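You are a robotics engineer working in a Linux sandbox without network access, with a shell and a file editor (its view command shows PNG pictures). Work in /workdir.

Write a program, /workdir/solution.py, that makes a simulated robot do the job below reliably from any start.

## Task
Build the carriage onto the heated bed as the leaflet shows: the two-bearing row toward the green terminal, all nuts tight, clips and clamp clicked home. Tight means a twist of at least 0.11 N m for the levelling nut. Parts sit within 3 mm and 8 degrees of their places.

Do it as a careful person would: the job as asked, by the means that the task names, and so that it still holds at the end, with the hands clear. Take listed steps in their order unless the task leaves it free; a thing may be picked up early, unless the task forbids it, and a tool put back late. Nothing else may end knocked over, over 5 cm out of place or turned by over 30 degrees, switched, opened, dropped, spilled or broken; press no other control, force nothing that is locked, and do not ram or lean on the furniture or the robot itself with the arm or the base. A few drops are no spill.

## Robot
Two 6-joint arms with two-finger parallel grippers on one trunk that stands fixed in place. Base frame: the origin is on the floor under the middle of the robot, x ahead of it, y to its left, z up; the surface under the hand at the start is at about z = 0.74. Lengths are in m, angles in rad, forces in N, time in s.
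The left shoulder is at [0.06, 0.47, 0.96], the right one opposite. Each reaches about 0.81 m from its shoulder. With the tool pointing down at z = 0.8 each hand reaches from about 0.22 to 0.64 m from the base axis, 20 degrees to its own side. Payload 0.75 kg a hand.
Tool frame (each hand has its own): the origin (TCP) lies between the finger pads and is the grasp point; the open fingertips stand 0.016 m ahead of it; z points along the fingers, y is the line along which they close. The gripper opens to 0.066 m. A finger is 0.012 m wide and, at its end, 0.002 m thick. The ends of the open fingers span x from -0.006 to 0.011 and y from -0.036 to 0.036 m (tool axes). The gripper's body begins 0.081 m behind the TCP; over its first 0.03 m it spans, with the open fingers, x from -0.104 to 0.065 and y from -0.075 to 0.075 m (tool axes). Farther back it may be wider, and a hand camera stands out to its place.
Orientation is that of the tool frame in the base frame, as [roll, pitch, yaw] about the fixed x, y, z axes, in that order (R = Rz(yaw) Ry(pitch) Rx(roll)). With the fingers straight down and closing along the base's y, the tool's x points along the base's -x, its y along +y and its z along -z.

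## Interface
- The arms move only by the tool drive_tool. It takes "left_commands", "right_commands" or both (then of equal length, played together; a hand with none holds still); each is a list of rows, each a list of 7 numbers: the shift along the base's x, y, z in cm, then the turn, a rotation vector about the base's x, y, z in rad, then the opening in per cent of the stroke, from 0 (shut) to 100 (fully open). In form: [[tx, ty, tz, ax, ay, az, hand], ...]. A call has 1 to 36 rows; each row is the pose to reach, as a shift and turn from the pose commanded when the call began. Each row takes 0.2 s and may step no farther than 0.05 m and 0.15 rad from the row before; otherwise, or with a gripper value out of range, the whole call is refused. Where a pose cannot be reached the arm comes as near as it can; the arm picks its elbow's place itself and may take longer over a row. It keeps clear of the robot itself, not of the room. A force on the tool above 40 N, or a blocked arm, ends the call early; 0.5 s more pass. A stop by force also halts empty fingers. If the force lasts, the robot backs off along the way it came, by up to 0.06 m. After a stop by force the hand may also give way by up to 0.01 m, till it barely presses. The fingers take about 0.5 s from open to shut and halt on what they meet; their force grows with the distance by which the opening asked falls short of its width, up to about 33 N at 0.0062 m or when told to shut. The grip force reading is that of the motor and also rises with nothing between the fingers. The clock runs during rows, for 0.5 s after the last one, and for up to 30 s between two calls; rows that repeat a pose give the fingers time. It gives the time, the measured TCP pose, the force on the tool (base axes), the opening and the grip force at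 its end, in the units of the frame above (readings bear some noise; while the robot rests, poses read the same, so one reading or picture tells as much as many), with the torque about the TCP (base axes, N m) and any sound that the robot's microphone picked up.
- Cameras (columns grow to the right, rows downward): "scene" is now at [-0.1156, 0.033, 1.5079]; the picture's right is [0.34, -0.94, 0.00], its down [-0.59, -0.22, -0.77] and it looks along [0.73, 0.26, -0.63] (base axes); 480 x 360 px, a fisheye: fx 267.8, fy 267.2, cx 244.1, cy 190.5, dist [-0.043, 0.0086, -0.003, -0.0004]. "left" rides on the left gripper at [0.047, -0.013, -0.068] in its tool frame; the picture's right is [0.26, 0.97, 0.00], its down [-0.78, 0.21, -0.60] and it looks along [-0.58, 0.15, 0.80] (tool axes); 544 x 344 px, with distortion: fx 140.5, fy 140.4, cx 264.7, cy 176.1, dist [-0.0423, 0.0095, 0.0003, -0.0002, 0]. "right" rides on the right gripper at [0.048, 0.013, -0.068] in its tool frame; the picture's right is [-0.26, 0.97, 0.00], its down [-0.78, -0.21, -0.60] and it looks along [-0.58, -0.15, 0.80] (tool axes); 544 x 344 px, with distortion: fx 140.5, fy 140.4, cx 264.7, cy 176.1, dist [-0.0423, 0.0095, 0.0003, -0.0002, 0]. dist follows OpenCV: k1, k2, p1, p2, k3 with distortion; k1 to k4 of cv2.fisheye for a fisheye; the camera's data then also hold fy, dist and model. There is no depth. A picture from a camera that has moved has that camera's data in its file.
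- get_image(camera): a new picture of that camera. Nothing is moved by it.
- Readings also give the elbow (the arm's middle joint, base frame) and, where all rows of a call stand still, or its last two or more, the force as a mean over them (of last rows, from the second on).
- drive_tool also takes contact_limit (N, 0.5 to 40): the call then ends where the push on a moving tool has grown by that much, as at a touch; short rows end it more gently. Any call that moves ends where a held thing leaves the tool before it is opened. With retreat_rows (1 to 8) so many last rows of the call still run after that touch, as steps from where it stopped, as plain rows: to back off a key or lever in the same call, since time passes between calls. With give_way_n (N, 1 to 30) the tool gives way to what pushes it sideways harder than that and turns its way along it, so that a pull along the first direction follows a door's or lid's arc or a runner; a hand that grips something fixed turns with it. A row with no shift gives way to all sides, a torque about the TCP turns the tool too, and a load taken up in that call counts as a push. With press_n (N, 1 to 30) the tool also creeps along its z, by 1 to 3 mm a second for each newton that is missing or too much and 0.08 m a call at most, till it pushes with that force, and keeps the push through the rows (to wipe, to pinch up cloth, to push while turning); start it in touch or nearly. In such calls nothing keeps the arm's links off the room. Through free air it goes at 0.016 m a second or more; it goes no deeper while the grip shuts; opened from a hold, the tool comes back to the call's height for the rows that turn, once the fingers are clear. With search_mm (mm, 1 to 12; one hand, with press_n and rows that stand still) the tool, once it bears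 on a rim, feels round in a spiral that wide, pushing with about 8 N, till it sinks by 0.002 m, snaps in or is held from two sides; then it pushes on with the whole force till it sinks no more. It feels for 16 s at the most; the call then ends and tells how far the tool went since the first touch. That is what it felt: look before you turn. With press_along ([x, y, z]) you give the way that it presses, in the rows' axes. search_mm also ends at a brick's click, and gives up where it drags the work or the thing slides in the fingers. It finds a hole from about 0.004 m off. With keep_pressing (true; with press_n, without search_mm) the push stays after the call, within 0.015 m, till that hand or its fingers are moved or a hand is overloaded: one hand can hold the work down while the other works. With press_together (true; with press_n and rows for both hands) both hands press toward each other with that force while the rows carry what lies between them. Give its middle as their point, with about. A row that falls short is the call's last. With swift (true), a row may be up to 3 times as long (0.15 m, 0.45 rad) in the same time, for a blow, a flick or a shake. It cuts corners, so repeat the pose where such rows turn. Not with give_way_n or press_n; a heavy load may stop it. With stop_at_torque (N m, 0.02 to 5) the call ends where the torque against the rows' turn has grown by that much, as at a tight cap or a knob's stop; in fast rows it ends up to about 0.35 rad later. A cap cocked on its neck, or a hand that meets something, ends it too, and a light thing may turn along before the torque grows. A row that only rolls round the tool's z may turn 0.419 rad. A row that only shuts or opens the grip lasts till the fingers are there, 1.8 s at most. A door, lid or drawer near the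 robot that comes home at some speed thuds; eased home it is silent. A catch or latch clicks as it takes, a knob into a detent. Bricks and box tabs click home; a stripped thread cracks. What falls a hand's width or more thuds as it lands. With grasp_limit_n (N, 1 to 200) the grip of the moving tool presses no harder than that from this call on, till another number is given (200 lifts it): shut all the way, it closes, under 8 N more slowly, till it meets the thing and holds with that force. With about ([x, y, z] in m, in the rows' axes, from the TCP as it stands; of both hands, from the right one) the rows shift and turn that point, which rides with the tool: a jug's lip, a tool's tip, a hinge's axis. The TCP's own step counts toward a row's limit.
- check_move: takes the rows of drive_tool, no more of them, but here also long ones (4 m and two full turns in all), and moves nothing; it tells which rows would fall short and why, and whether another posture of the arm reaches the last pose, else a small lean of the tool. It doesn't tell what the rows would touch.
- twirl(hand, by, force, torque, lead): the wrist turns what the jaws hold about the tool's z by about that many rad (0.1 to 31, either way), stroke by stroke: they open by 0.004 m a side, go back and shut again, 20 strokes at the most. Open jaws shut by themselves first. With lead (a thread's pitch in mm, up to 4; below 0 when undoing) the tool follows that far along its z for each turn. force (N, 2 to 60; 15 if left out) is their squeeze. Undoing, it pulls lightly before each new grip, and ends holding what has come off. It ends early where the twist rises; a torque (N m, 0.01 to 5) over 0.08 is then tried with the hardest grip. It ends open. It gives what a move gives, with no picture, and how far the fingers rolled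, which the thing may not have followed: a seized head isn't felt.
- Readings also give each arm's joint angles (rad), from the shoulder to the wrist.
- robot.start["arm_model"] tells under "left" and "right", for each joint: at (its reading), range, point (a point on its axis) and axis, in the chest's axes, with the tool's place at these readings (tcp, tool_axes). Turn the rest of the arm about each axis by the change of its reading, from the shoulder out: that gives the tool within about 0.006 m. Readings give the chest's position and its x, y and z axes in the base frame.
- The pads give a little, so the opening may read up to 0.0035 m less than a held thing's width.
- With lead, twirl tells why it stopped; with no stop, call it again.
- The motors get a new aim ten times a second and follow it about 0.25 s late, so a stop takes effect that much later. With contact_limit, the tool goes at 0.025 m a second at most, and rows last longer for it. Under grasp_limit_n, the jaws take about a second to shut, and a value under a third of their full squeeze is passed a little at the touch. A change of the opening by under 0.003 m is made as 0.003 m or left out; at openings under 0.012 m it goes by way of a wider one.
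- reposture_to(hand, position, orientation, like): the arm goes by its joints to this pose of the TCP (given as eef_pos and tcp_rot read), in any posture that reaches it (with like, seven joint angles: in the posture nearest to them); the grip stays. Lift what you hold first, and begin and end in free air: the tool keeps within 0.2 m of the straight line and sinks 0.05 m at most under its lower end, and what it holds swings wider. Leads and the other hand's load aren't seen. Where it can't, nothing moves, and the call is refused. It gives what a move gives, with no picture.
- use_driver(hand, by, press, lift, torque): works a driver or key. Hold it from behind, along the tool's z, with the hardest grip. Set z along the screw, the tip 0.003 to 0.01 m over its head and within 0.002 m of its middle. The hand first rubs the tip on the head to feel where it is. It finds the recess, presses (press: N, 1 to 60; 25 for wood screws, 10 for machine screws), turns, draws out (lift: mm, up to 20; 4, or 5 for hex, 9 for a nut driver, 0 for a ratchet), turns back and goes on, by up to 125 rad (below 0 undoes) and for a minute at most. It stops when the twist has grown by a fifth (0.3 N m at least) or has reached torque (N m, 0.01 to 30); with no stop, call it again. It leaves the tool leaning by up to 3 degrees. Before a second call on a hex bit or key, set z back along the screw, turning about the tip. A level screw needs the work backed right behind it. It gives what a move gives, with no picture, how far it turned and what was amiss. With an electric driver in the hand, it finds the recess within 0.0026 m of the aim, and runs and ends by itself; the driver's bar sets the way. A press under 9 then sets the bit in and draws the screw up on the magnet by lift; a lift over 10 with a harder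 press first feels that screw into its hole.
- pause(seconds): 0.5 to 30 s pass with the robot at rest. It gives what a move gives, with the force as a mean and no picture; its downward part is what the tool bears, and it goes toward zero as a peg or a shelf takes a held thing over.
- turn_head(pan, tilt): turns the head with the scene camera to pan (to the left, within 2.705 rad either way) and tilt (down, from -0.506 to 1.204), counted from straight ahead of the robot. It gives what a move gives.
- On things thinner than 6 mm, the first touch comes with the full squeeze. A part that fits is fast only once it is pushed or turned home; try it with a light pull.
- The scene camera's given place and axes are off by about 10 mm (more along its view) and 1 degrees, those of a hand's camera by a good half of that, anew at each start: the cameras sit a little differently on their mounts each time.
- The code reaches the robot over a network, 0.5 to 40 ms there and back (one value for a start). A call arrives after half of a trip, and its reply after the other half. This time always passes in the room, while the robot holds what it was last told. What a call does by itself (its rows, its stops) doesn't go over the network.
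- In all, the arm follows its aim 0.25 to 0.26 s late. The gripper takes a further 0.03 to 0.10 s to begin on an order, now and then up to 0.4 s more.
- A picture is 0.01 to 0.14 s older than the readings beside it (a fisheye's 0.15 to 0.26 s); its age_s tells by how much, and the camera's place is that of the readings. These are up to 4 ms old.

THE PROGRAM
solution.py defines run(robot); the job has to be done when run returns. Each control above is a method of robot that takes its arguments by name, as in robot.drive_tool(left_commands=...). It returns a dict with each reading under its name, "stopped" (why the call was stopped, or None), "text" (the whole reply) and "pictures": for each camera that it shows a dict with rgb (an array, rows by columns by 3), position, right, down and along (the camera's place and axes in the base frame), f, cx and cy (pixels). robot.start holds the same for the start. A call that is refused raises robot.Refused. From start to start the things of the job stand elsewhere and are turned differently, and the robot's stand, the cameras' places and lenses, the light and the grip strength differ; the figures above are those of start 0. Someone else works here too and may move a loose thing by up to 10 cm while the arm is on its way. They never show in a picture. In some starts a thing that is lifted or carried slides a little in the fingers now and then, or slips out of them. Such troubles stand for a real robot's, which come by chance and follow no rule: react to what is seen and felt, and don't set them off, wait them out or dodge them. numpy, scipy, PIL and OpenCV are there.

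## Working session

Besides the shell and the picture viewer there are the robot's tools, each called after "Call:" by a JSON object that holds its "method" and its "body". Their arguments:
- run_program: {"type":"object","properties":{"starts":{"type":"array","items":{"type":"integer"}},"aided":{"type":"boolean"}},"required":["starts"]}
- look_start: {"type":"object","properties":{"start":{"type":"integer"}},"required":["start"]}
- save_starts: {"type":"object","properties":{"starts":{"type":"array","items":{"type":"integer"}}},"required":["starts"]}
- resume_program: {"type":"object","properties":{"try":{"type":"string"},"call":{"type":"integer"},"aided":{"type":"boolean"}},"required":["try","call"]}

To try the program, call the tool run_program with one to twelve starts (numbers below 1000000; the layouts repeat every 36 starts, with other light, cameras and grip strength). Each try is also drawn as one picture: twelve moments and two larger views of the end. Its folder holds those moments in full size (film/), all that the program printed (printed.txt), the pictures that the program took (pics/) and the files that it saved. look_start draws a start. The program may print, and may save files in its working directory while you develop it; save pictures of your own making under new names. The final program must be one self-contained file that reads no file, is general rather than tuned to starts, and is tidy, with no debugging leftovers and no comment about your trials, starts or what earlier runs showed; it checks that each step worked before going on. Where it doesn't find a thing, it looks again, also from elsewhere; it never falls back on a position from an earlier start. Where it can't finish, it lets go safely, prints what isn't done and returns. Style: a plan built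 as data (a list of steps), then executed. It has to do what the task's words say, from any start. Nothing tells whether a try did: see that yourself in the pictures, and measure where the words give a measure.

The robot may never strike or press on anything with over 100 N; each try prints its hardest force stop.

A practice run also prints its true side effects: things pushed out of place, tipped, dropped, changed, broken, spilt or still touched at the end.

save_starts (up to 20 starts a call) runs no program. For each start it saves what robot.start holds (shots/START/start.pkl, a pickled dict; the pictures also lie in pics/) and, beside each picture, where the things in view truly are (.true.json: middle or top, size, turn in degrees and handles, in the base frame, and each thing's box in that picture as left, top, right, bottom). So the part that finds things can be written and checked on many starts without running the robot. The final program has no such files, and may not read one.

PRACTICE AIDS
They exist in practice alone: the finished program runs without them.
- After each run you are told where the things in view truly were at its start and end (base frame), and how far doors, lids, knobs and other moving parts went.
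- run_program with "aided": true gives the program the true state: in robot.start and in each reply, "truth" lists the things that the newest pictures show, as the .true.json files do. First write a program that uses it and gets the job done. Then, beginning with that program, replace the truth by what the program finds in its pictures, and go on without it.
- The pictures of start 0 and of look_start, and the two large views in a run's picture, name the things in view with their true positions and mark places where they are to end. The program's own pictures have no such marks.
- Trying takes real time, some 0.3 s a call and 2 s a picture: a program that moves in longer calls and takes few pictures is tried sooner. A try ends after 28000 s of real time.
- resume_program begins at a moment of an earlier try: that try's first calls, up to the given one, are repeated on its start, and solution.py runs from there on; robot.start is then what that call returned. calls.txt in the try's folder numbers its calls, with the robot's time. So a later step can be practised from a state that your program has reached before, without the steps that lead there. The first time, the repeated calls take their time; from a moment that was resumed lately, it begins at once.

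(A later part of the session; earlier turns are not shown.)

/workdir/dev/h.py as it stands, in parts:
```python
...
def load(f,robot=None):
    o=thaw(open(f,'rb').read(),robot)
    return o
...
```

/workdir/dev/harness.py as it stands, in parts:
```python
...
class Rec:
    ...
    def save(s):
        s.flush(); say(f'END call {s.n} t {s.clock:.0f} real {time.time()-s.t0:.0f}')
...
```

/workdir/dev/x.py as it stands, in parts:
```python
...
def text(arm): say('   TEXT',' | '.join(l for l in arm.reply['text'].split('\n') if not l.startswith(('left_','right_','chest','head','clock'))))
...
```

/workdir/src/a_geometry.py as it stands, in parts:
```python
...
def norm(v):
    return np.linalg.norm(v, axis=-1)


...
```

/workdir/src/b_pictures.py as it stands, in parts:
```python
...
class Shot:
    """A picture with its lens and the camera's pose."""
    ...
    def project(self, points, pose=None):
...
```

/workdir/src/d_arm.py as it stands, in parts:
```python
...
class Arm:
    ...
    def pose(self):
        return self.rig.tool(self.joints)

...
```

Call:
{"method": "run_program", "body": {"starts": [178,190,191,192,193,194,195,196,197,198,199,200]}}

```text
start 178: the program ran to its end; ended at 1623 s after 950 calls; force stops 0; side effects: none; picture: runs/071_start178/film.png
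truly, at the start (base frame, m): heated bed middle [0.573, 0.056, 0.76], turned -90.0 degrees; carriage plate middle [0.46, 0.291, 0.762], turned -109.0 degrees; silicone spacer middle [0.309, 0.201, 0.749], turned -35.0 degrees; silicone spacer middle [0.296, 0.259, 0.749], turned -142.0 degrees; silicone spacer middle [0.634, 0.303, 0.749], turned -11.0 degrees; silicone spacer middle [0.344, -0.052, 0.749], turned -176.0 degrees; linear bearing middle [0.34, -0.143, 0.752], turned -170.0 degrees; linear bearing middle [0.379, -0.137, 0.752], turned -170.0 degrees; linear bearing middle [0.418, -0.13, 0.752], turned -170.0 degrees; levelling nut middle [0.499, -0.183, 0.748], turned -71.0 degrees; levelling nut middle [0.584, -0.209, 0.748], turned 1.0 degrees; levelling nut middle [0.504, -0.115, 0.748], turned -132.0 degrees; levelling nut middle [0.331, 0.009, 0.748], turned -114.0 degrees; bearing clip middle [0.396, -0.007, 0.747], turned -21.0 degrees; bearing clip middle [0.345, -0.223, 0.747], turned -131.0 degrees; bearing clip middle [0.618, -0.08, 0.747], turned -136.0 degrees
truly, at the end (base frame, m): heated bed middle [0.378, 0.023, 0.76], turned -98.0 degrees; carriage plate middle [0.379, 0.023, 0.77], turned -98.0 degrees; silicone spacer middle [0.457, 0.083, 0.753], turned 114.0 degrees; silicone spacer middle [0.319, 0.102, 0.753], turned -147.0 degrees; silicone spacer middle [0.299, -0.036, 0.753], turned -60.0 degrees; linear bearing middle [0.404, -0.01, 0.777], turned 172.0 degrees; linear bearing middle [0.35, 0.028, 0.777], turned 173.0 degrees; linear bearing middle [0.413, 0.048, 0.777], turned -8.0 degrees; levelling nut middle [0.318, 0.102, 0.774], turned 87.0 degrees; levelling nut middle [0.438, -0.056, 0.774], turned 10.0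 degrees; levelling nut middle [0.299, -0.037, 0.774], turned 93.0 degrees; levelling nut middle [0.457, 0.083, 0.774], turned 28.0 degrees; bearing clip middle [0.405, -0.01, 0.778], turned 83.0 degrees; bearing clip middle [0.413, 0.048, 0.778], turned -98.0 degrees; bearing clip middle [0.349, 0.027, 0.778], turned 83.0 degrees; belt clamp middle [0.379, 0.023, 0.775], turned 82.0 degrees
click home clip 1: the grip on a clip failed
click home the belt clamp: a clamp is no longer where it was
The carriage is built.

start 190: the program ran to its end; ended at 1891 s after 1140 calls; force stops 0; side effects: none; picture: runs/071_start190/film.png
truly, at the start (base frame, m): heated bed middle [0.556, -0.048, 0.76], turned 172.0 degrees; carriage plate middle [0.578, 0.193, 0.762], turned -83.0 degrees; silicone spacer middle [0.424, 0.024, 0.749], turned -71.0 degrees; silicone spacer middle [0.4, 0.087, 0.749], turned -31.0 degrees; silicone spacer middle [0.447, 0.127, 0.749], turned -107.0 degrees; silicone spacer middle [0.357, -0.094, 0.749], turned 64.0 degrees; linear bearing middle [0.381, -0.23, 0.752], turned -178.0 degrees; linear bearing middle [0.421, -0.228, 0.752], turned -178.0 degrees; linear bearing middle [0.461, -0.227, 0.752], turned -178.0 degrees; levelling nut middle [0.611, -0.232, 0.748], turned 104.0 degrees; levelling nut middle [0.412, -0.306, 0.748], turned 134.0 degrees; levelling nut middle [0.53, -0.193, 0.748], turned 173.0 degrees; levelling nut middle [0.575, -0.302, 0.748], turned -56.0 degrees; bearing clip middle [0.421, -0.072, 0.747], turned -9.0 degrees; bearing clip middle [0.371, 0.001, 0.747], turned 31.0 degrees; bearing clip middle [0.704, -0.315, 0.747], turned 157.0 degrees
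truly, at the end (base frame, m): heated bed middle [0.378, 0.002, 0.76], turned 173.0 degrees; carriage plate middle [0.378, 0.001, 0.77], turned 173.0 degrees; silicone spacer middle [0.3, -0.059, 0.753], turned -23.0 degrees; silicone spacer middle [0.438, -0.076, 0.753], turned -145.0 degrees; linear bearing middle [0.345, -0.025, 0.777], turned -97.0 degrees; linear bearing middle [0.404, -0.033, 0.777], turned 83.0 degrees; linear bearing middle [0.382, 0.031, 0.777], turned 84.0 degrees; levelling nut middle [0.439, -0.076, 0.774], turned 69.0 degrees; levelling nut middle [0.456, 0.063, 0.774], turned -86.0 degrees; levelling nut middle [0.317, 0.08, 0.774], turned -174.0 degrees; levelling nut middle [0.3, -0.059, 0.774], turned -112.0 degrees; bearing clip middle [0.403, -0.032, 0.778], turned 174.0 degrees; bearing clip middle [0.346, -0.025, 0.778], turned 173.0 degrees; bearing clip middle [0.382, 0.031, 0.778], turned 173.0 degrees; belt clamp middle [0.378, 0.001, 0.775], turned -6.0 degrees; orange terminal block middle [0.355, -0.375, 0.75], turned -97.0 degrees
put on nut 4: no nut is in sight
click home the belt clamp: a clamp did not go onto its seat
The carriage is built.

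start 191: the program ran to its end; ended at 1426 s after 852 calls; force stops 0; side effects: none; picture: runs/071_start191/film.png
truly, at the start (base frame, m): heated bed middle [0.565, 0.014, 0.76], turned -88.0 degrees; carriage plate middle [0.576, 0.215, 0.762], turned -92.0 degrees; silicone spacer middle [0.329, 0.206, 0.749], turned 1.0 degrees; silicone spacer middle [0.386, 0.143, 0.749], turned 0.0 degrees; silicone spacer middle [0.416, -0.043, 0.749], turned 111.0 degrees; silicone spacer middle [0.428, 0.099, 0.749], turned 63.0 degrees; linear bearing middle [0.332, -0.2, 0.752], turned -175.0 degrees; linear bearing middle [0.371, -0.196, 0.752], turned -175.0 degrees; linear bearing middle [0.411, -0.193, 0.752], turned -175.0 degrees; levelling nut middle [0.382, 0.018, 0.748], turned 1.0 degrees; levelling nut middle [0.496, -0.245, 0.748], turned 164.0 degrees; levelling nut middle [0.648, -0.139, 0.748], turned -157.0 degrees; levelling nut middle [0.623, -0.257, 0.748], turned -16.0 degrees; bearing clip middle [0.356, -0.074, 0.747], turned -108.0 degrees; bearing clip middle [0.311, 0.059, 0.747], turned -30.0 degrees; bearing clip middle [0.537, -0.155, 0.747], turned -173.0 degrees
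truly, at the end (base frame, m): heated bed middle [0.379, 0.0, 0.76], turned -92.0 degrees; carriage plate middle [0.379, 0.001, 0.77], turned -92.0 degrees; silicone spacer middle [0.45, 0.068, 0.753], turned -113.0 degrees; silicone spacer middle [0.311, 0.072, 0.753], turned -1.0 degrees; silicone spacer middle [0.447, -0.071, 0.753], turned -25.0 degrees; silicone spacer middle [0.306, -0.067, 0.753], turned 179.0 degrees; linear bearing middle [0.348, 0.002, 0.777], turned -2.0 degrees; linear bearing middle [0.408, -0.028, 0.777], turned -2.0 degrees; linear bearing middle [0.41, 0.029, 0.777], turned -2.0 degrees; levelling nut middle [0.451, 0.068, 0.774], turned -99.0 degrees; levelling nut middle [0.311, 0.073, 0.774], turned 60.0 degrees; levelling nut middle [0.307, -0.067, 0.774], turned -78.0 degrees; levelling nut middle [0.447, -0.072, 0.774], turned 55.0 degrees; bearing clip middle [0.349, 0.002, 0.778], turned 89.0 degrees; bearing clip middle [0.408, -0.029, 0.778], turned 89.0 degrees; bearing clip middle [0.41, 0.029, 0.778], turned -92.0 degrees
draw the bed within reach: a nut is no longer where it was
The carriage is built.

start 192: the program ran to its end; ended at 1421 s after 799 calls; force stops 0; side effects: none; picture: runs/071_start192/film.png
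truly, at the start (base frame, m): heated bed middle [0.515, 0.004, 0.76], turned 1.0 degrees; carriage plate middle [0.445, 0.206, 0.762], turned -81.0 degrees; silicone spacer middle [0.303, 0.099, 0.749], turned -139.0 degrees; silicone spacer middle [0.313, 0.316, 0.749], turned -33.0 degrees; silicone spacer middle [0.384, 0.007, 0.749], turned 116.0 degrees; silicone spacer middle [0.373, 0.074, 0.749], turned -71.0 degrees; linear bearing middle [0.294, -0.176, 0.752], turned 179.0 degrees; linear bearing middle [0.334, -0.177, 0.752], turned 179.0 degrees; linear bearing middle [0.374, -0.178, 0.752], turned 179.0 degrees; levelling nut middle [0.614, -0.259, 0.748], turned -66.0 degrees; levelling nut middle [0.626, -0.151, 0.748], turned 111.0 degrees; levelling nut middle [0.554, -0.189, 0.748], turned 30.0 degrees; levelling nut middle [0.465, -0.137, 0.748], turned -111.0 degrees; bearing clip middle [0.343, 0.023, 0.747], turned -18.0 degrees; bearing clip middle [0.291, 0.158, 0.747], turned -78.0 degrees; bearing clip middle [0.269, -0.018, 0.747], turned 159.0 degrees
truly, at the end (base frame, m): heated bed middle [0.385, 0.001, 0.76], turned -3.0 degrees; carriage plate middle [0.385, 0.001, 0.77], turned -3.0 degrees; silicone spacer middle [0.319, 0.076, 0.753], turned -95.0 degrees; silicone spacer middle [0.311, -0.064, 0.753], turned -45.0 degrees; linear bearing middle [0.357, 0.033, 0.777], turned 87.0 degrees; linear bearing middle [0.383, -0.029, 0.777], turned 87.0 degrees; linear bearing middle [0.416, 0.029, 0.777], turned 87.0 degrees; levelling nut middle [0.458, 0.067, 0.774], turned 172.0 degrees; levelling nut middle [0.311, -0.065, 0.774], turned -73.0 degrees; levelling nut middle [0.319, 0.075, 0.774], turned 4.0 degrees; levelling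 nut middle [0.45, -0.073, 0.774], turned -23.0 degrees; bearing clip middle [0.416, 0.029, 0.778], turned 177.0 degrees; bearing clip middle [0.383, -0.029, 0.778], turned 177.0 degrees; bearing clip middle [0.358, 0.033, 0.778], turned -3.0 degrees; belt clamp middle [0.385, 0.001, 0.775], turned 177.0 degrees; green terminal block middle [0.305, -0.335, 0.75], turned -82.0 degrees
The carriage is built.

start 193: the program ran to its end; ended at 1556 s after 897 calls; force stops 0; side effects: none; picture: runs/071_start193/film.png
truly, at the start (base frame, m): heated bed middle [0.582, 0.037, 0.76], turned -92.0 degrees; carriage plate middle [0.567, 0.252, 0.762], turned -74.0 degrees; silicone spacer middle [0.349, 0.356, 0.749], turned 147.0 degrees; silicone spacer middle [0.421, 0.0, 0.749], turned 137.0 degrees; silicone spacer middle [0.423, -0.07, 0.749], turned -135.0 degrees; silicone spacer middle [0.394, 0.05, 0.749], turned -62.0 degrees; linear bearing middle [0.435, -0.12, 0.752], turned 175.0 degrees; linear bearing middle [0.475, -0.123, 0.752], turned 175.0 degrees; linear bearing middle [0.515, -0.127, 0.752], turned 175.0 degrees; levelling nut middle [0.44, -0.192, 0.748], turned 179.0 degrees; levelling nut middle [0.541, -0.201, 0.748], turned -110.0 degrees; levelling nut middle [0.692, -0.137, 0.748], turned -87.0 degrees; levelling nut middle [0.587, -0.114, 0.748], turned 157.0 degrees; bearing clip middle [0.429, 0.335, 0.747], turned -172.0 degrees; bearing clip middle [0.422, 0.191, 0.747], turned 35.0 degrees; bearing clip middle [0.46, -0.027, 0.747], turned -179.0 degrees
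truly, at the end (base frame, m): heated bed middle [0.413, 0.035, 0.76], turned -98.0 degrees; carriage plate middle [0.412, 0.034, 0.77], turned -98.0 degrees; silicone spacer middle [0.333, -0.025, 0.753], turned -101.0 degrees; silicone spacer middle [0.352, 0.114, 0.753], turned -50.0 degrees; linear bearing middle [0.446, 0.06, 0.777], turned -7.0 degrees; linear bearing middle [0.438, 0.002, 0.777], turned -8.0 degrees; linear bearing middle [0.382, 0.038, 0.777], turned -8.0 degrees; levelling nut middle [0.334, -0.025, 0.774], turned 167.0 degrees; levelling nut middle [0.472, -0.044, 0.774], turned -73.0 degrees; levelling nut middle [0.492, 0.094, 0.774], turned -136.0 degrees; levelling nut middle [0.353, 0.114, 0.774], turned 146.0 degrees; bearing clip middle [0.383, 0.038, 0.778], turned 82.0 degrees; bearing clip middle [0.446, 0.059, 0.778], turned 82.0 degrees; bearing clip middle [0.438, 0.001, 0.778], turned 83.0 degrees; belt clamp middle [0.412, 0.034, 0.775], turned 82.0 degrees; green terminal block middle [0.405, -0.335, 0.75], turned -82.0 degrees
draw the bed within reach: a spacer is no longer where it was
The carriage is built.

start 194: the program ran to its end; ended at 1323 s after 780 calls; force stops 0; side effects: none; picture: runs/071_start194/film.png
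truly, at the start (base frame, m): heated bed middle [0.559, -0.021, 0.76], turned -82.0 degrees; carriage plate middle [0.553, 0.191, 0.762], turned -94.0 degrees; silicone spacer middle [0.416, 0.092, 0.749], turned 112.0 degrees; silicone spacer middle [0.306, 0.181, 0.749], turned 58.0 degrees; silicone spacer middle [0.369, 0.005, 0.749], turned -61.0 degrees; silicone spacer middle [0.33, 0.051, 0.749], turned -29.0 degrees; linear bearing middle [0.326, -0.22, 0.752], turned -174.0 degrees; linear bearing middle [0.366, -0.217, 0.752], turned -174.0 degrees; linear bearing middle [0.406, -0.213, 0.752], turned -174.0 degrees; levelling nut middle [0.589, -0.276, 0.748], turned -30.0 degrees; levelling nut middle [0.632, -0.357, 0.748], turned 98.0 degrees; levelling nut middle [0.342, -0.081, 0.748], turned 171.0 degrees; levelling nut middle [0.579, -0.178, 0.748], turned -161.0 degrees; bearing clip middle [0.463, -0.282, 0.747], turned -64.0 degrees; bearing clip middle [0.443, -0.156, 0.747], turned 108.0 degrees; bearing clip middle [0.354, -0.312, 0.747], turned 10.0 degrees
truly, at the end (base frame, m): heated bed middle [0.382, -0.03, 0.76], turned -78.0 degrees; carriage plate middle [0.383, -0.031, 0.77], turned -78.0 degrees; silicone spacer middle [0.329, -0.114, 0.753], turned -151.0 degrees; silicone spacer middle [0.465, -0.084, 0.753], turned -29.0 degrees; silicone spacer middle [0.299, 0.024, 0.753], turned -13.0 degrees; linear bearing middle [0.418, -0.053, 0.777], turned 12.0 degrees; linear bearing middle [0.407, 0.004, 0.777], turned 12.0 degrees; linear bearing middle [0.354, -0.037, 0.777], turned -168.0 degrees; levelling nut middle [0.328, -0.113, 0.774], turned 178.0 degrees; levelling nut middle [0.436, 0.053, 0.774], turned 173.0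 degrees; levelling nut middle [0.299, 0.023, 0.774], turned -16.0 degrees; levelling nut middle [0.465, -0.084, 0.774], turned 175.0 degrees; bearing clip middle [0.419, -0.053, 0.778], turned -78.0 degrees; bearing clip middle [0.354, -0.037, 0.778], turned -78.0 degrees; bearing clip middle [0.406, 0.004, 0.778], turned -78.0 degrees; belt clamp middle [0.383, -0.031, 0.775], turned 102.0 degrees
The carriage is built.

start 195: the program ran to its end; ended at 1472 s after 857 calls; force stops 0; side effects: none; picture: runs/071_start195/film.png
truly, at the start (base frame, m): heated bed middle [0.513, -0.015, 0.76], turned -89.0 degrees; carriage plate middle [0.52, 0.227, 0.762], turned -87.0 degrees; silicone spacer middle [0.32, 0.013, 0.749], turned 60.0 degrees; silicone spacer middle [0.391, 0.261, 0.749], turned -89.0 degrees; silicone spacer middle [0.282, 0.205, 0.749], turned 33.0 degrees; silicone spacer middle [0.378, 0.185, 0.749], turned 61.0 degrees; linear bearing middle [0.352, -0.213, 0.752], turned -179.0 degrees; linear bearing middle [0.392, -0.212, 0.752], turned -179.0 degrees; linear bearing middle [0.432, -0.212, 0.752], turned -179.0 degrees; levelling nut middle [0.505, -0.236, 0.748], turned -112.0 degrees; levelling nut middle [0.52, -0.328, 0.748], turned -2.0 degrees; levelling nut middle [0.386, -0.321, 0.748], turned 73.0 degrees; levelling nut middle [0.613, -0.321, 0.748], turned 94.0 degrees; bearing clip middle [0.573, -0.229, 0.747], turned 60.0 degrees; bearing clip middle [0.54, -0.182, 0.747], turned 96.0 degrees; bearing clip middle [0.331, -0.149, 0.747], turned 63.0 degrees
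truly, at the end (base frame, m): heated bed middle [0.384, -0.003, 0.76], turned -92.0 degrees; carriage plate middle [0.383, -0.003, 0.77], turned -92.0 degrees; silicone spacer middle [0.312, -0.071, 0.753], turned -143.0 degrees; silicone spacer middle [0.316, 0.069, 0.753], turned 35.0 degrees; linear bearing middle [0.353, -0.002, 0.777], turned -2.0 degrees; linear bearing middle [0.414, 0.026, 0.777], turned -1.0 degrees; linear bearing middle [0.413, -0.032, 0.777], turned -2.0 degrees; levelling nut middle [0.316, 0.069, 0.774], turned 58.0 degrees; levelling nut middle [0.312, -0.071, 0.774], turned -121.0 degrees; levelling nut middle [0.456, 0.065, 0.774], turned -133.0 degrees; levelling nut middle [0.452, -0.075, 0.774], turned -150.0 degrees; bearing clip middle [0.353, -0.002, 0.778], turned -91.0 degrees; bearing clip middle [0.412, -0.032, 0.778], turned -92.0 degrees; bearing clip middle [0.414, 0.026, 0.778], turned -92.0 degrees; belt clamp middle [0.383, -0.003, 0.775], turned 89.0 degrees; orange terminal block middle [0.355, -0.375, 0.75], turned -97.0 degrees
lay in bearing 3: a bearing did not go onto its seat
The carriage is built.

start 196: the program ran to its end; ended at 1316 s after 766 calls; force stops 0; side effects: none; picture: runs/071_start196/film.png
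truly, at the start (base frame, m): heated bed middle [0.54, 0.015, 0.76], turned -90.0 degrees; carriage plate middle [0.498, 0.254, 0.762], turned -84.0 degrees; silicone spacer middle [0.418, 0.135, 0.749], turned 42.0 degrees; silicone spacer middle [0.377, 0.098, 0.749], turned 80.0 degrees; silicone spacer middle [0.326, -0.023, 0.749], turned 153.0 degrees; silicone spacer middle [0.37, 0.274, 0.749], turned -8.0 degrees; linear bearing middle [0.37, -0.222, 0.752], turned 150.0 degrees; linear bearing middle [0.404, -0.242, 0.752], turned 150.0 degrees; linear bearing middle [0.439, -0.262, 0.752], turned 150.0 degrees; levelling nut middle [0.342, 0.166, 0.748], turned 155.0 degrees; levelling nut middle [0.575, -0.217, 0.748], turned -83.0 degrees; levelling nut middle [0.344, -0.103, 0.748], turned 111.0 degrees; levelling nut middle [0.697, -0.214, 0.748], turned -78.0 degrees; bearing clip middle [0.317, 0.252, 0.747], turned -121.0 degrees; bearing clip middle [0.602, -0.134, 0.747], turned -129.0 degrees; bearing clip middle [0.554, -0.152, 0.747], turned -2.0 degrees
truly, at the end (base frame, m): heated bed middle [0.382, 0.01, 0.76], turned -97.0 degrees; carriage plate middle [0.383, 0.01, 0.77], turned -97.0 degrees; silicone spacer middle [0.304, -0.05, 0.753], turned -168.0 degrees; silicone spacer middle [0.322, 0.088, 0.753], turned 68.0 degrees; linear bearing middle [0.409, -0.022, 0.777], turned -7.0 degrees; linear bearing middle [0.353, 0.014, 0.777], turned -7.0 degrees; linear bearing middle [0.417, 0.035, 0.777], turned 172.0 degrees; levelling nut middle [0.322, 0.088, 0.774], turned 104.0 degrees; levelling nut middle [0.304, -0.051, 0.774], turned 56.0 degrees; levelling nut middle [0.443, -0.069, 0.774], turned 14.0 degrees; levelling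 nut middle [0.461, 0.07, 0.774], turned -57.0 degrees; bearing clip middle [0.409, -0.022, 0.778], turned 82.0 degrees; bearing clip middle [0.417, 0.035, 0.778], turned -97.0 degrees; bearing clip middle [0.354, 0.014, 0.778], turned -97.0 degrees; belt clamp middle [0.383, 0.01, 0.775], turned 83.0 degrees; green terminal block middle [0.355, -0.385, 0.75], turned -82.0 degrees
The carriage is built.

start 197: the program ran to its end; ended at 1364 s after 811 calls; force stops 0; side effects: none; picture: runs/071_start197/film.png
truly, at the start (base frame, m): heated bed middle [0.573, -0.059, 0.76], turned -92.0 degrees; carriage plate middle [0.569, 0.135, 0.762], turned -92.0 degrees; silicone spacer middle [0.356, 0.008, 0.749], turned 39.0 degrees; silicone spacer middle [0.307, 0.198, 0.749], turned -149.0 degrees; silicone spacer middle [0.339, 0.063, 0.749], turned -1.0 degrees; silicone spacer middle [0.41, 0.162, 0.749], turned -77.0 degrees; linear bearing middle [0.341, -0.178, 0.752], turned -175.0 degrees; linear bearing middle [0.381, -0.175, 0.752], turned -175.0 degrees; linear bearing middle [0.421, -0.171, 0.752], turned -175.0 degrees; levelling nut middle [0.413, -0.244, 0.748], turned -120.0 degrees; levelling nut middle [0.516, -0.256, 0.748], turned 124.0 degrees; levelling nut middle [0.413, 0.043, 0.748], turned -98.0 degrees; levelling nut middle [0.687, -0.219, 0.748], turned 141.0 degrees; bearing clip middle [0.397, 0.275, 0.747], turned 176.0 degrees; bearing clip middle [0.318, -0.052, 0.747], turned 79.0 degrees; bearing clip middle [0.4, -0.078, 0.747], turned -70.0 degrees
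truly, at the end (base frame, m): heated bed middle [0.364, -0.01, 0.76], turned -90.0 degrees; carriage plate middle [0.363, -0.01, 0.77], turned -89.0 degrees; silicone spacer middle [0.295, -0.08, 0.753], turned -162.0 degrees; silicone spacer middle [0.293, 0.06, 0.753], turned -102.0 degrees; linear bearing middle [0.334, -0.011, 0.777], turned -179.0 degrees; linear bearing middle [0.392, 0.02, 0.777], turned 1.0 degrees; linear bearing middle [0.393, -0.038, 0.777], turned -179.0 degrees; levelling nut middle [0.293, 0.06, 0.774], turned 45.0 degrees; levelling nut middle [0.434, -0.079, 0.774], turned 47.0 degrees; levelling nut middle [0.433, 0.061, 0.774], turned 75.0 degrees; levelling nut middle [0.294, -0.08, 0.774], turned -60.0 degrees; bearing clip middle [0.333, -0.01, 0.778], turned 91.0 degrees; bearing clip middle [0.394, -0.038, 0.778], turned 91.0 degrees; bearing clip middle [0.393, 0.02, 0.778], turned -89.0 degrees; belt clamp middle [0.363, -0.01, 0.775], turned 91.0 degrees; green terminal block middle [0.355, -0.385, 0.75], turned -82.0 degrees
The carriage is built.

start 198: the program ran to its end; ended at 2392 s after 1299 calls; force stops 0; side effects: none; picture: runs/071_start198/film.png
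truly, at the start (base frame, m): heated bed middle [0.521, 0.037, 0.76], turned -91.0 degrees; carriage plate middle [0.498, 0.251, 0.762], turned -93.0 degrees; silicone spacer middle [0.296, 0.037, 0.749], turned 31.0 degrees; silicone spacer middle [0.303, 0.224, 0.749], turned 171.0 degrees; silicone spacer middle [0.386, 0.241, 0.749], turned 97.0 degrees; silicone spacer middle [0.299, -0.069, 0.749], turned 47.0 degrees; linear bearing middle [0.347, -0.187, 0.752], turned -179.0 degrees; linear bearing middle [0.387, -0.186, 0.752], turned -179.0 degrees; linear bearing middle [0.427, -0.185, 0.752], turned -179.0 degrees; levelling nut middle [0.286, -0.233, 0.748], turned -71.0 degrees; levelling nut middle [0.486, -0.219, 0.748], turned 135.0 degrees; levelling nut middle [0.479, -0.119, 0.748], turned 156.0 degrees; levelling nut middle [0.645, -0.261, 0.748], turned -130.0 degrees; bearing clip middle [0.377, 0.131, 0.747], turned 158.0 degrees; bearing clip middle [0.616, -0.184, 0.747], turned -22.0 degrees; bearing clip middle [0.543, -0.1, 0.747], turned 165.0 degrees
truly, at the end (base frame, m): heated bed middle [0.377, 0.004, 0.76], turned -92.0 degrees; carriage plate middle [0.376, 0.004, 0.77], turned -92.0 degrees; silicone spacer middle [0.45, 0.071, 0.753], turned -76.0 degrees; silicone spacer middle [0.31, 0.077, 0.753], turned 152.0 degrees; silicone spacer middle [0.304, -0.062, 0.753], turned -132.0 degrees; silicone spacer middle [0.444, -0.069, 0.753], turned -160.0 degrees; linear bearing middle [0.346, 0.006, 0.777], turned -2.0 degrees; linear bearing middle [0.384, -0.187, 0.762], turned 109.0 degrees; linear bearing middle [0.406, -0.027, 0.777], turned -2.0 degrees; levelling nut middle [0.304, -0.063, 0.774], turned -135.0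 degrees; levelling nut middle [0.31, 0.077, 0.774], turned -2.0 degrees; levelling nut middle [0.444, -0.069, 0.774], turned -132.0 degrees; levelling nut middle [0.45, 0.071, 0.774], turned -72.0 degrees; bearing clip middle [0.349, 0.17, 0.747], turned 121.0 degrees; bearing clip middle [0.543, -0.1, 0.747], turned 165.0 degrees; belt clamp middle [0.286, 0.269, 0.746], turned -8.0 degrees
lay in bearing 3: stopped in row 6 (right hand): the held thing left the tool; the commanded pose is now the measured one
lay in bearing 3: the grip on a bearing failed
lay in bearing 3: no way was found to move a bearing
lay in bearing 3: the grip on a bearing failed
lay in bearing 3: no way was found to move a bearing
lay in bearing 3: no way was found to move a bearing
lay in bearing 3: the grip on a bearing failed
lay in bearing 3: no bearing is in sight
Not done: lay in bearing 3; click home clip 1; click home clip 2; click home clip 3; click home the belt clamp; check the carriage

start 199: the program ran to its end; ended at 1521 s after 899 calls; force stops 0; side effects: none; picture: runs/071_start199/film.png
truly, at the start (base frame, m): heated bed middle [0.49, 0.065, 0.76], turned -90.0 degrees; carriage plate middle [0.516, 0.279, 0.762], turned -95.0 degrees; silicone spacer middle [0.321, 0.305, 0.749], turned -83.0 degrees; silicone spacer middle [0.309, 0.237, 0.749], turned -133.0 degrees; silicone spacer middle [0.426, -0.075, 0.749], turned 67.0 degrees; silicone spacer middle [0.356, 0.039, 0.749], turned 146.0 degrees; linear bearing middle [0.322, -0.128, 0.752], turned 166.0 degrees; linear bearing middle [0.36, -0.137, 0.752], turned 166.0 degrees; linear bearing middle [0.399, -0.147, 0.752], turned 166.0 degrees; levelling nut middle [0.301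, 0.107, 0.748], turned -144.0 degrees; levelling nut middle [0.528, -0.206, 0.748], turned 9.0 degrees; levelling nut middle [0.318, -0.22, 0.748], turned 94.0 degrees; levelling nut middle [0.309, -0.029, 0.748], turned 166.0 degrees; bearing clip middle [0.274, 0.292, 0.747], turned 115.0 degrees; bearing clip middle [0.311, 0.031, 0.747], turned -76.0 degrees; bearing clip middle [0.614, 0.096, 0.747], turned -157.0 degrees
truly, at the end (base frame, m): heated bed middle [0.373, 0.015, 0.76], turned -91.0 degrees; carriage plate middle [0.373, 0.014, 0.77], turned -91.0 degrees; silicone spacer middle [0.302, -0.053, 0.753], turned -23.0 degrees; silicone spacer middle [0.305, 0.085, 0.753], turned 146.0 degrees; linear bearing middle [0.402, -0.016, 0.777], turned -1.0 degrees; linear bearing middle [0.404, 0.043, 0.777], turned -1.0 degrees; linear bearing middle [0.343, 0.015, 0.777], turned -1.0 degrees; levelling nut middle [0.444, 0.083, 0.774], turned -72.0 degrees; levelling nut middle [0.304, 0.086, 0.774], turned 143.0 degrees; levelling nut middle [0.302, -0.054, 0.774], turned 41.0 degrees; levelling nut middle [0.442, -0.057, 0.774], turned 118.0 degrees; bearing clip middle [0.402, -0.016, 0.778], turned 89.0 degrees; bearing clip middle [0.403, 0.042, 0.778], turned -91.0 degrees; bearing clip middle [0.343, 0.014, 0.778], turned 89.0 degrees; belt clamp middle [0.373, 0.014, 0.775], turned 90.0 degrees; green terminal block middle [0.305, -0.335, 0.75], turned -82.0 degrees
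draw the bed within reach: a clip is no longer where it was
The carriage is built.

start 200: the program ran to its end; ended at 1207 s after 731 calls; force stops 0; side effects: none; picture: runs/071_start200/film.png
truly, at the start (base frame, m): heated bed middle [0.473, -0.088, 0.76], turned -78.0 degrees; carriage plate middle [0.485, 0.143, 0.762], turned -80.0 degrees; silicone spacer middle [0.318, 0.178, 0.749], turned 145.0 degrees; silicone spacer middle [0.264, 0.064, 0.749], turned 106.0 degrees; silicone spacer middle [0.321, -0.223, 0.749], turned 20.0 degrees; silicone spacer middle [0.469, -0.309, 0.749], turned -102.0 degrees; linear bearing middle [0.276, -0.288, 0.752], turned 174.0 degrees; linear bearing middle [0.316, -0.292, 0.752], turned 174.0 degrees; linear bearing middle [0.356, -0.296, 0.752], turned 174.0 degrees; levelling nut middle [0.503, -0.245, 0.748], turned 49.0 degrees; levelling nut middle [0.575, -0.261, 0.748], turned 105.0 degrees; levelling nut middle [0.412, -0.355, 0.748], turned 8.0 degrees; levelling nut middle [0.532, -0.336, 0.748], turned -136.0 degrees; bearing clip middle [0.442, -0.265, 0.747], turned 17.0 degrees; bearing clip middle [0.328, 0.097, 0.747], turned 79.0 degrees; bearing clip middle [0.334, -0.094, 0.747], turned -89.0 degrees
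truly, at the end (base frame, m): heated bed middle [0.348, -0.057, 0.76], turned -84.0 degrees; carriage plate middle [0.348, -0.058, 0.77], turned -84.0 degrees; silicone spacer middle [0.272, 0.006, 0.753], turned 127.0 degrees; silicone spacer middle [0.424, -0.12, 0.753], turned 25.0 degrees; silicone spacer middle [0.285, -0.134, 0.753], turned -76.0 degrees; linear bearing middle [0.375, -0.025, 0.777], turned 4.0 degrees; linear bearing middle [0.319, -0.061, 0.777], turned -173.0 degrees; linear bearing middle [0.381, -0.084, 0.777], turned -174.0 degrees; levelling nut middle [0.285, -0.134, 0.774], turned 36.0 degrees; levelling nut middle [0.425, -0.12, 0.774], turned -117.0 degrees; levelling nut middle [0.271, 0.005, 0.774], turned -26.0 degrees; levelling nut middle [0.411, 0.019, 0.774], turned -96.0 degrees; bearing clip middle [0.318, -0.061, 0.778], turned -84.0 degrees; bearing clip middle [0.381, -0.083, 0.778], turned 96.0 degrees; bearing clip middle [0.375, -0.026, 0.778], turned -84.0 degrees; belt clamp middle [0.348, -0.058, 0.775], turned -84.0 degrees
The carriage is built.
```

```bash
cd /workdir; ls runs/071_start198 runs/071_start198/film; ls runs/071_start198/pics | tail -3; grep -n -i "left the tool" runs/071_start198/calls.txt | cut -c1-300; sed -n 1,3p runs/071_start198/calls.txt | cut -c1-300; sed -n 230,395p src/e_bench.py | grep -v '#D$' | head -95
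```

```text
runs/071_start198:
calls.txt
film
film.png
pics
printed.txt
solution.py

runs/071_start198/film:
00_0s.png
01_47s.png
02_96s.png
03_216s.png
04_349s.png
05_546s.png
06_793s.png
07_981s.png
08_1207s.png
09_1571s.png
10_1938s.png
11_2392s.png
996_left.png
998_left.json
998_left.png
1 2.0 s drive_tool
2 2.7 s reposture_to
3 5.2 s drive_tool
    turned = [pose @ symmetry for symmetry in fitting.symmetries]
    for number, frame in product(range(len(fitting.grasps)) if grasps is None else grasps, turned):
        grasp = fitting.grasps[number]
        tool = frame @ grasp.tool
        if -tool.R[2, 2] < np.cos(steepest) or abs(tool.R[2, 1]) > (0.3 if kind is PLATE else 0.12):
            continue
        slant = (2 if kind is PLATE else 0.5) * (1 - tool.R[2, 2] ** 2)
        if mounting:
            slant += 0.6 * (1 - (tool.R[2] @ SIGHT) ** 2) + 2.5 * (kind is BEARING and -tool.R[2, 2] < 0.9)
        costs = {arm: arm.strain(tool) + slant for arm in arms}
        costs = {arm: cost for arm, cost in costs.items() if cost < found.get((arm, number), [np.inf])[0]}
        crowding = relief.crowding(tool, grasp.narrow if mounting else grasp.wide) if costs else np.inf
        for arm, cost in costs.items():
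            if cost + crowding < found.get((arm, number), [np.inf])[0]:
                found[arm, number] = (cost + crowding, tool)
    return found


def ways_to_take(arms, bench, part):
    return options(arms, Relief(bench, bench.solids(part, part.pose.p)), part.kind, part.pose)


def ways_to_mount(arms, bench, kind, pose):
    return options(arms, Relief(bench, bench.solids(None, pose.p)), kind, pose, FITTINGS[kind].mounting, True)


def least(ways, others):
    """The ways and those of the others that cost less."""
    return {**ways, **{key: way for key, way in others.items() if way[0] < ways.get(key, [np.inf])[0]}}


def cheapest(kind, picks, places):
    moves = [Move(picks[key][0] + places[key][0], key[0], FITTINGS[kind].grasps[key[1]], picks[key][1], places[key][1])
             for key in picks if key in places]
    return min(moves, key=lambda move: move.cost, default=Move(np.inf, None, None, None, None))


def free_spots(bench, part, keep_free):
    """Costs and places on the mat with room around them, spread out: a few for each arm and a few for both."""
    points = GRID[::5, ::5].reshape(-1, 3)
    room = at(room_around(bench.solids(part) + keep_free), points) - part.kind.radius
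    reaches, spots = [norm((points - shoulder)[:, :2]) for shoulder in SHOULDER.values()], []
    free = bench.on_mat(points, -0.02) & (room > 0.012)
    for reach in [*reaches, np.max(reaches, 0)] * 4:
        costs = np.abs(points[:, 1]) + 4 * np.maximum(0, np.abs(reach - 0.45) - 0.08) + 15 * np.maximum(0, 0.04 - room)
        for i in np.flatnonzero(free)[np.argsort(costs[free])[:1]]:
            spots.append((0.5 * costs[i], points[i]))
            free &= norm(points - points[i]) > 0.05
    return spots


def plan_set_down(arms, bench, part, picks, places=None, keep_free=()):
    """The best move to a free spot; given places, the first of the best chain of moves that ends at one of them."""
    kind, relief, stops = part.kind, Relief(bench, bench.solids(part)), []
    spots = [(0, bench.rest.p)] if kind is PLATE else free_spots(bench, part, list(keep_free))
    tumble = places and (FITTINGS[kind].clicks or kind is NUT and part.pose.R[2, 2] < 0)
    for (cost, spot), rest in product(spots, kind.rests[:2] if tumble else kind.rests[:1]):
        for turn in turns(UP, 1 if len(sliding(kind, rest)) == 2 else 4 if kind is PLATE else 12):
            pose = Pose(spot, turn.R @ (bench.rest.R if kind is PLATE else np.eye(3))) @ rest
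            stops.append((DETOUR + cost, options(arms, relief, kind, pose)))
    chains = {}
    for _ in range(4):
        onward = least(places or {}, chains)
        for toll, there in stops:
            toll += cheapest(kind, there, onward).cost if places else 0
            chains = least(chains, {key: (cost + toll, tool) for key, (cost, tool) in there.items()})
    return cheapest(kind, picks, chains)


def plan_mounting(arms, bench, kind):
    """The next part of a kind, its move, and the seat that this leads to (None if it is only set down anew)."""
    parts, seats = bench.loose(kind), bench.empty_seats(kind)
    if not parts:
        raise Trouble(f"no {kind.name} is in sight")
    picks = [ways_to_take(arms, bench, part) for part in parts]
    places = [ways_to_mount(arms, bench, kind, bench.seat(kind, seat)) for seat in seats]
    moves = [[cheapest(kind, a, b) for b in places] for a in picks]
    costs = np.array([[min(move.cost, 4) if a else 9 for move in row] for row, a in zip(moves, picks)])
    i, k = min(zip(*linear_sum_assignment(costs)), key=lambda pair: costs[pair])
    move, seat = moves[i][k], seats[k]
    if move.cost > DETOUR + 0.6 and picks[i] and places[k]:
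        detour = plan_set_down(arms, bench, parts[i], picks[i], places[k])
        move, seat = (detour, None) if detour.cost + 0.3 * parts[i].moves < move.cost else (move, seat)
    if move.arm is None:
        raise Trouble(f"no way was found to move a {kind.name}")
    return parts[i], move, seat


# ---------------------------------------------------------------- planning where the bed is worked on

UPRIGHT_REACH = 0.59                                         # from a shoulder, with the fingers straight down
NEAREST_NUT = 0.266                                          # the least x at which a hand can turn round
SCREW_GRASPS = (pinches(ALONG_Y, 0.004, 0.031, [0.4, 0.6, 0.8], down_to(0.006))
                + pinches(rot_z(np.pi), 0.004, 0.031, [-0.25, -0.45, -0.65], down_to(0.006)))
NUT_GRASPS = pinches(ALONG_Y, 0.039, 0.037, [0.2, 0.4, 0.6, 0.8], down_to(0.004))
```

View /workdir/runs/071_start198/film.png

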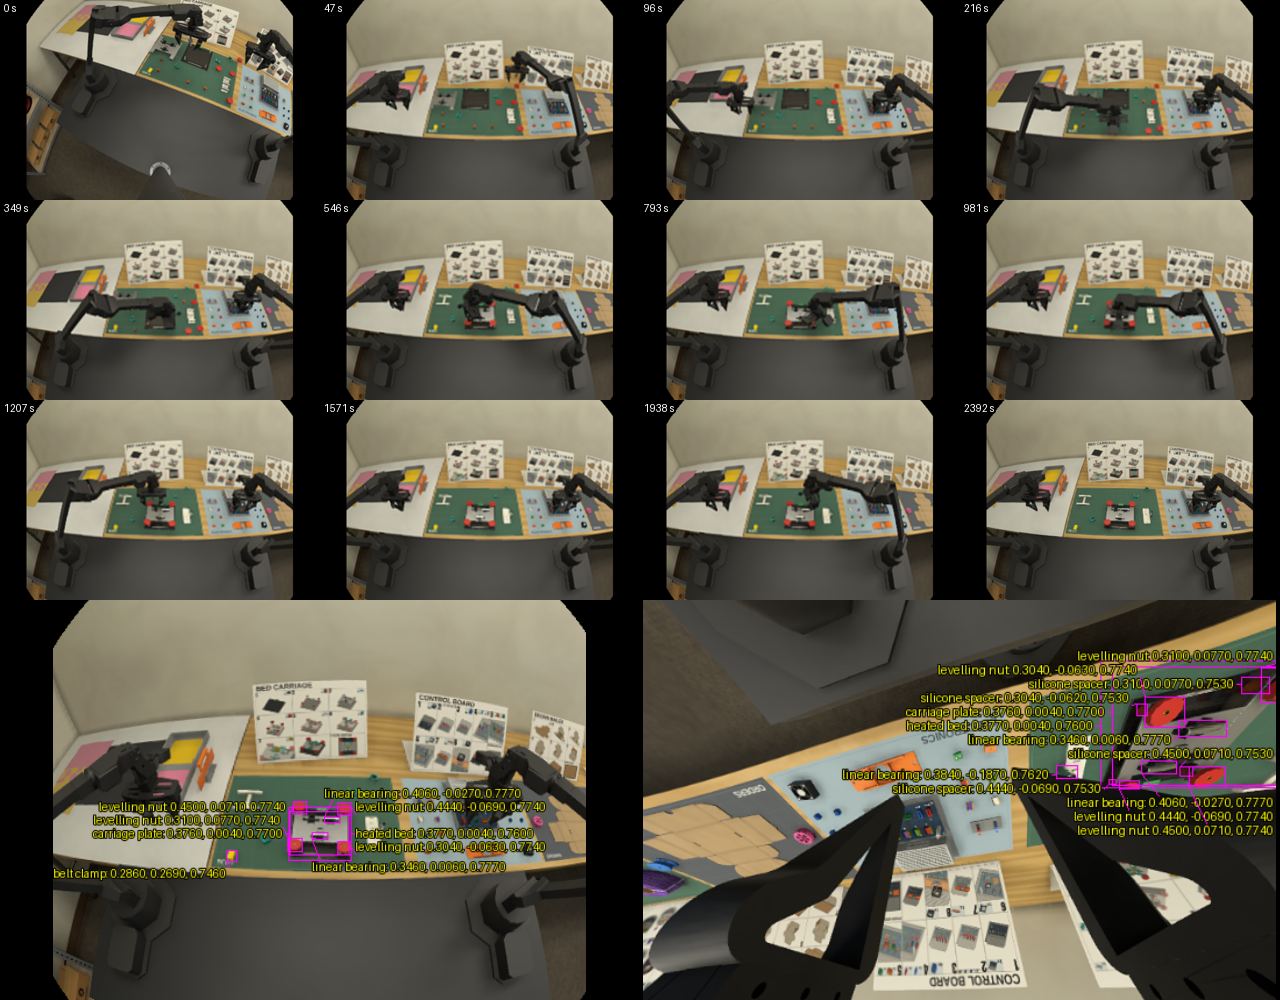

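```bash
cd /workdir; cat > dev/rk.py <<'EOF'
from h import *
import glob
from PIL import Image, ImageDraw
P=np.array([0.385,-0.185,0.752]);tiles=[]
fs=sorted(glob.glob('/workdir/runs/071_start198/pics/*_right.json'),key=lambda f:int(f.split('/')[-1].split('_')[0]))
j=json.load(open(fs[-1]));print(j.keys())
out=[]
for f in fs:
    n=int(f.split('/')[-1].split('_')[0]);j=json.load(open(f))
    if n<640: continue
    j['rgb']=np.array(Image.open(f[:-5]+'.png').convert('RGB'));j.setdefault('model','');j.setdefault('f',j.get('fx'))
    sh=Shot(j);d=norm(sh.pose.p-P);uv=sh.project(P)
    if d<0.16 and 60<uv[0]<484 and 30<uv[1]<200:
        u,v=uv.astype(int);v=max(v,60);im=Image.fromarray(sh.raw[v-60:v+60,u-60:u+60]).resize((200,200));ImageDraw.Draw(im).text((2,2),str(n),fill='red');out.append(np.array(im))
print(len(out));out=out[:28]
while len(out)%7: out.append(out[0]*0)
Image.fromarray(np.vstack([np.hstack(out[i:i+7]) for i in range(0,len(out),7)])).save('/workdir/pics/rk.png')
EOF
cd dev; python3 rk.py
```

```text
dict_keys(['position', 'right', 'down', 'along', 'f', 'cx', 'cy', 'fy', 'dist', 'model', 'age_s'])
1
```

View /workdir/pics/rk.png

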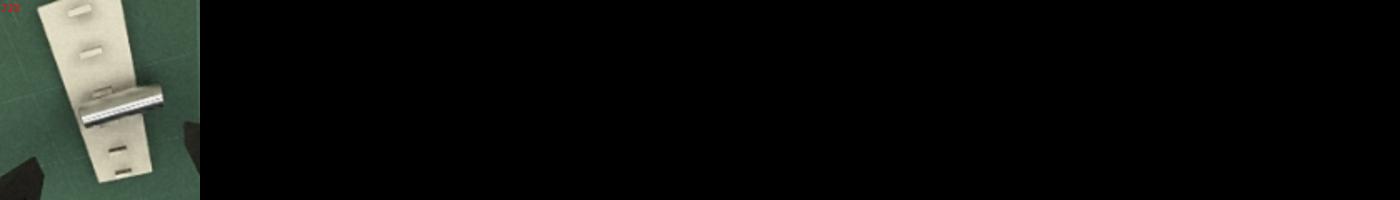

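```bash
cd /workdir; ls runs/071_start198/pics/*.png | wc -l; ls runs/071_start198/pics/*.png | sed 's/.*\///' | sort -n | tr '\n' ' ' | tail -c 1500; echo; awk '$1>=636 && $1<=745' runs/071_start198/calls.txt | awk '{printf "%s:%s ",$1,$4}'; cd dev; sed -i 's/if d<0.16 and 60<uv\[0\]<484 and 30<uv\[1\]<200/if d<0.24 and 60<uv[0]<484 and 30<uv[1]<284/; s/if n<640/if n<560/' rk.py; python3 rk.py
```

```text
426
png 1104_right.png 1106_right.png 1110_left.png 1113_left.png 1117_right.png 1119_right.png 1121_right.png 1123_right.png 1127_left.png 1129_left.png 1133_right.png 1135_right.png 1142_right.png 1144_right.png 1146_right.png 1148_right.png 1150_right.png 1153_right.png 1155_right.png 1157_right.png 1159_right.png 1161_right.png 1163_right.png 1165_right.png 1167_right.png 1169_right.png 1171_right.png 1173_right.png 1177_left.png 1179_left.png 1181_left.png 1183_left.png 1185_left.png 1187_left.png 1189_left.png 1191_left.png 1193_left.png 1195_left.png 1197_left.png 1199_left.png 1201_left.png 1203_left.png 1205_left.png 1207_left.png 1212_right.png 1214_right.png 1218_left.png 1221_left.png 1224_left.png 1236_right.png 1238_right.png 1240_right.png 1242_right.png 1244_right.png 1246_right.png 1248_right.png 1250_right.png 1252_right.png 1254_right.png 1256_right.png 1258_right.png 1260_right.png 1262_right.png 1264_right.png 1266_right.png 1270_left.png 1272_left.png 1274_left.png 1277_left.png 1279_left.png 1281_left.png 1283_left.png 1285_left.png 1287_left.png 1289_left.png 1291_left.png 1293_left.png 1295_left.png 1297_left.png 1299_left.png 1301_left.png 1305_right.png 1307_right.png 1311_left.png 1314_left.png 1318_left.png 1321_left.png 1325_right.png 1327_right.png 1329_right.png 1331_right.png 1335_left.png 1337_left.png 1339_left.png 1342_left.png 1345_left.png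 1348_left.png 1352_right.png 1354_right.png 1356_right.png 1358_right.png 1360_right.png 1362_right.png 
636:get_image 637:drive_tool 638:get_image 639:drive_tool 640:get_image 641:drive_tool 642:get_image 643:drive_tool 644:get_image 645:drive_tool 646:get_image 647:drive_tool 648:get_image 649:drive_tool 650:get_image 651:drive_tool 652:get_image 653:drive_tool 654:get_image 655:drive_tool 656:get_image 657:drive_tool 658:get_image 659:drive_tool 660:get_image 661:drive_tool 662:reposture_to 663:drive_tool 664:get_image 665:drive_tool 666:get_image 667:drive_tool 668:drive_tool 669:get_image 670:drive_tool 671:drive_tool 672:drive_tool 673:drive_tool 674:drive_tool 675:drive_tool 676:reposture_to 677:drive_tool 678:reposture_to 679:drive_tool 680:get_image 681:drive_tool 682:get_image 683:drive_tool 684:get_image 685:drive_tool 686:get_image 687:drive_tool 688:get_image 689:drive_tool 690:get_image 691:drive_tool 692:get_image 693:drive_tool 694:get_image 695:drive_tool 696:get_image 697:drive_tool 698:get_image 699:drive_tool 700:get_image 701:drive_tool 702:get_image 703:drive_tool 704:get_image 705:drive_tool 706:get_image 707:drive_tool 708:get_image 709:drive_tool 710:get_image 711:drive_tool 712:reposture_to 713:drive_tool 714:get_image 715:drive_tool 716:get_image 717:drive_tool 718:get_image 719:drive_tool 720:get_image 721:drive_tool 722:get_image 723:drive_tool 724:get_image 725:drive_tool 726:get_image 727:drive_tool 728:get_image 729:drive_tool 730:get_image 731:drive_tool 732:get_image 733:drive_tool 734:get_image 735:drive_tool 736:get_image 737:drive_tool 738:get_image 739:drive_tool 740:get_image 741:drive_tool 742:get_image 743:drive_tool 744:get_image 745:drive_tool dict_keys(['position', 'right', 'down', 'along', 'f', 'cx', 'cy', 'fy', 'dist', 'model',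 'age_s'])
79
```

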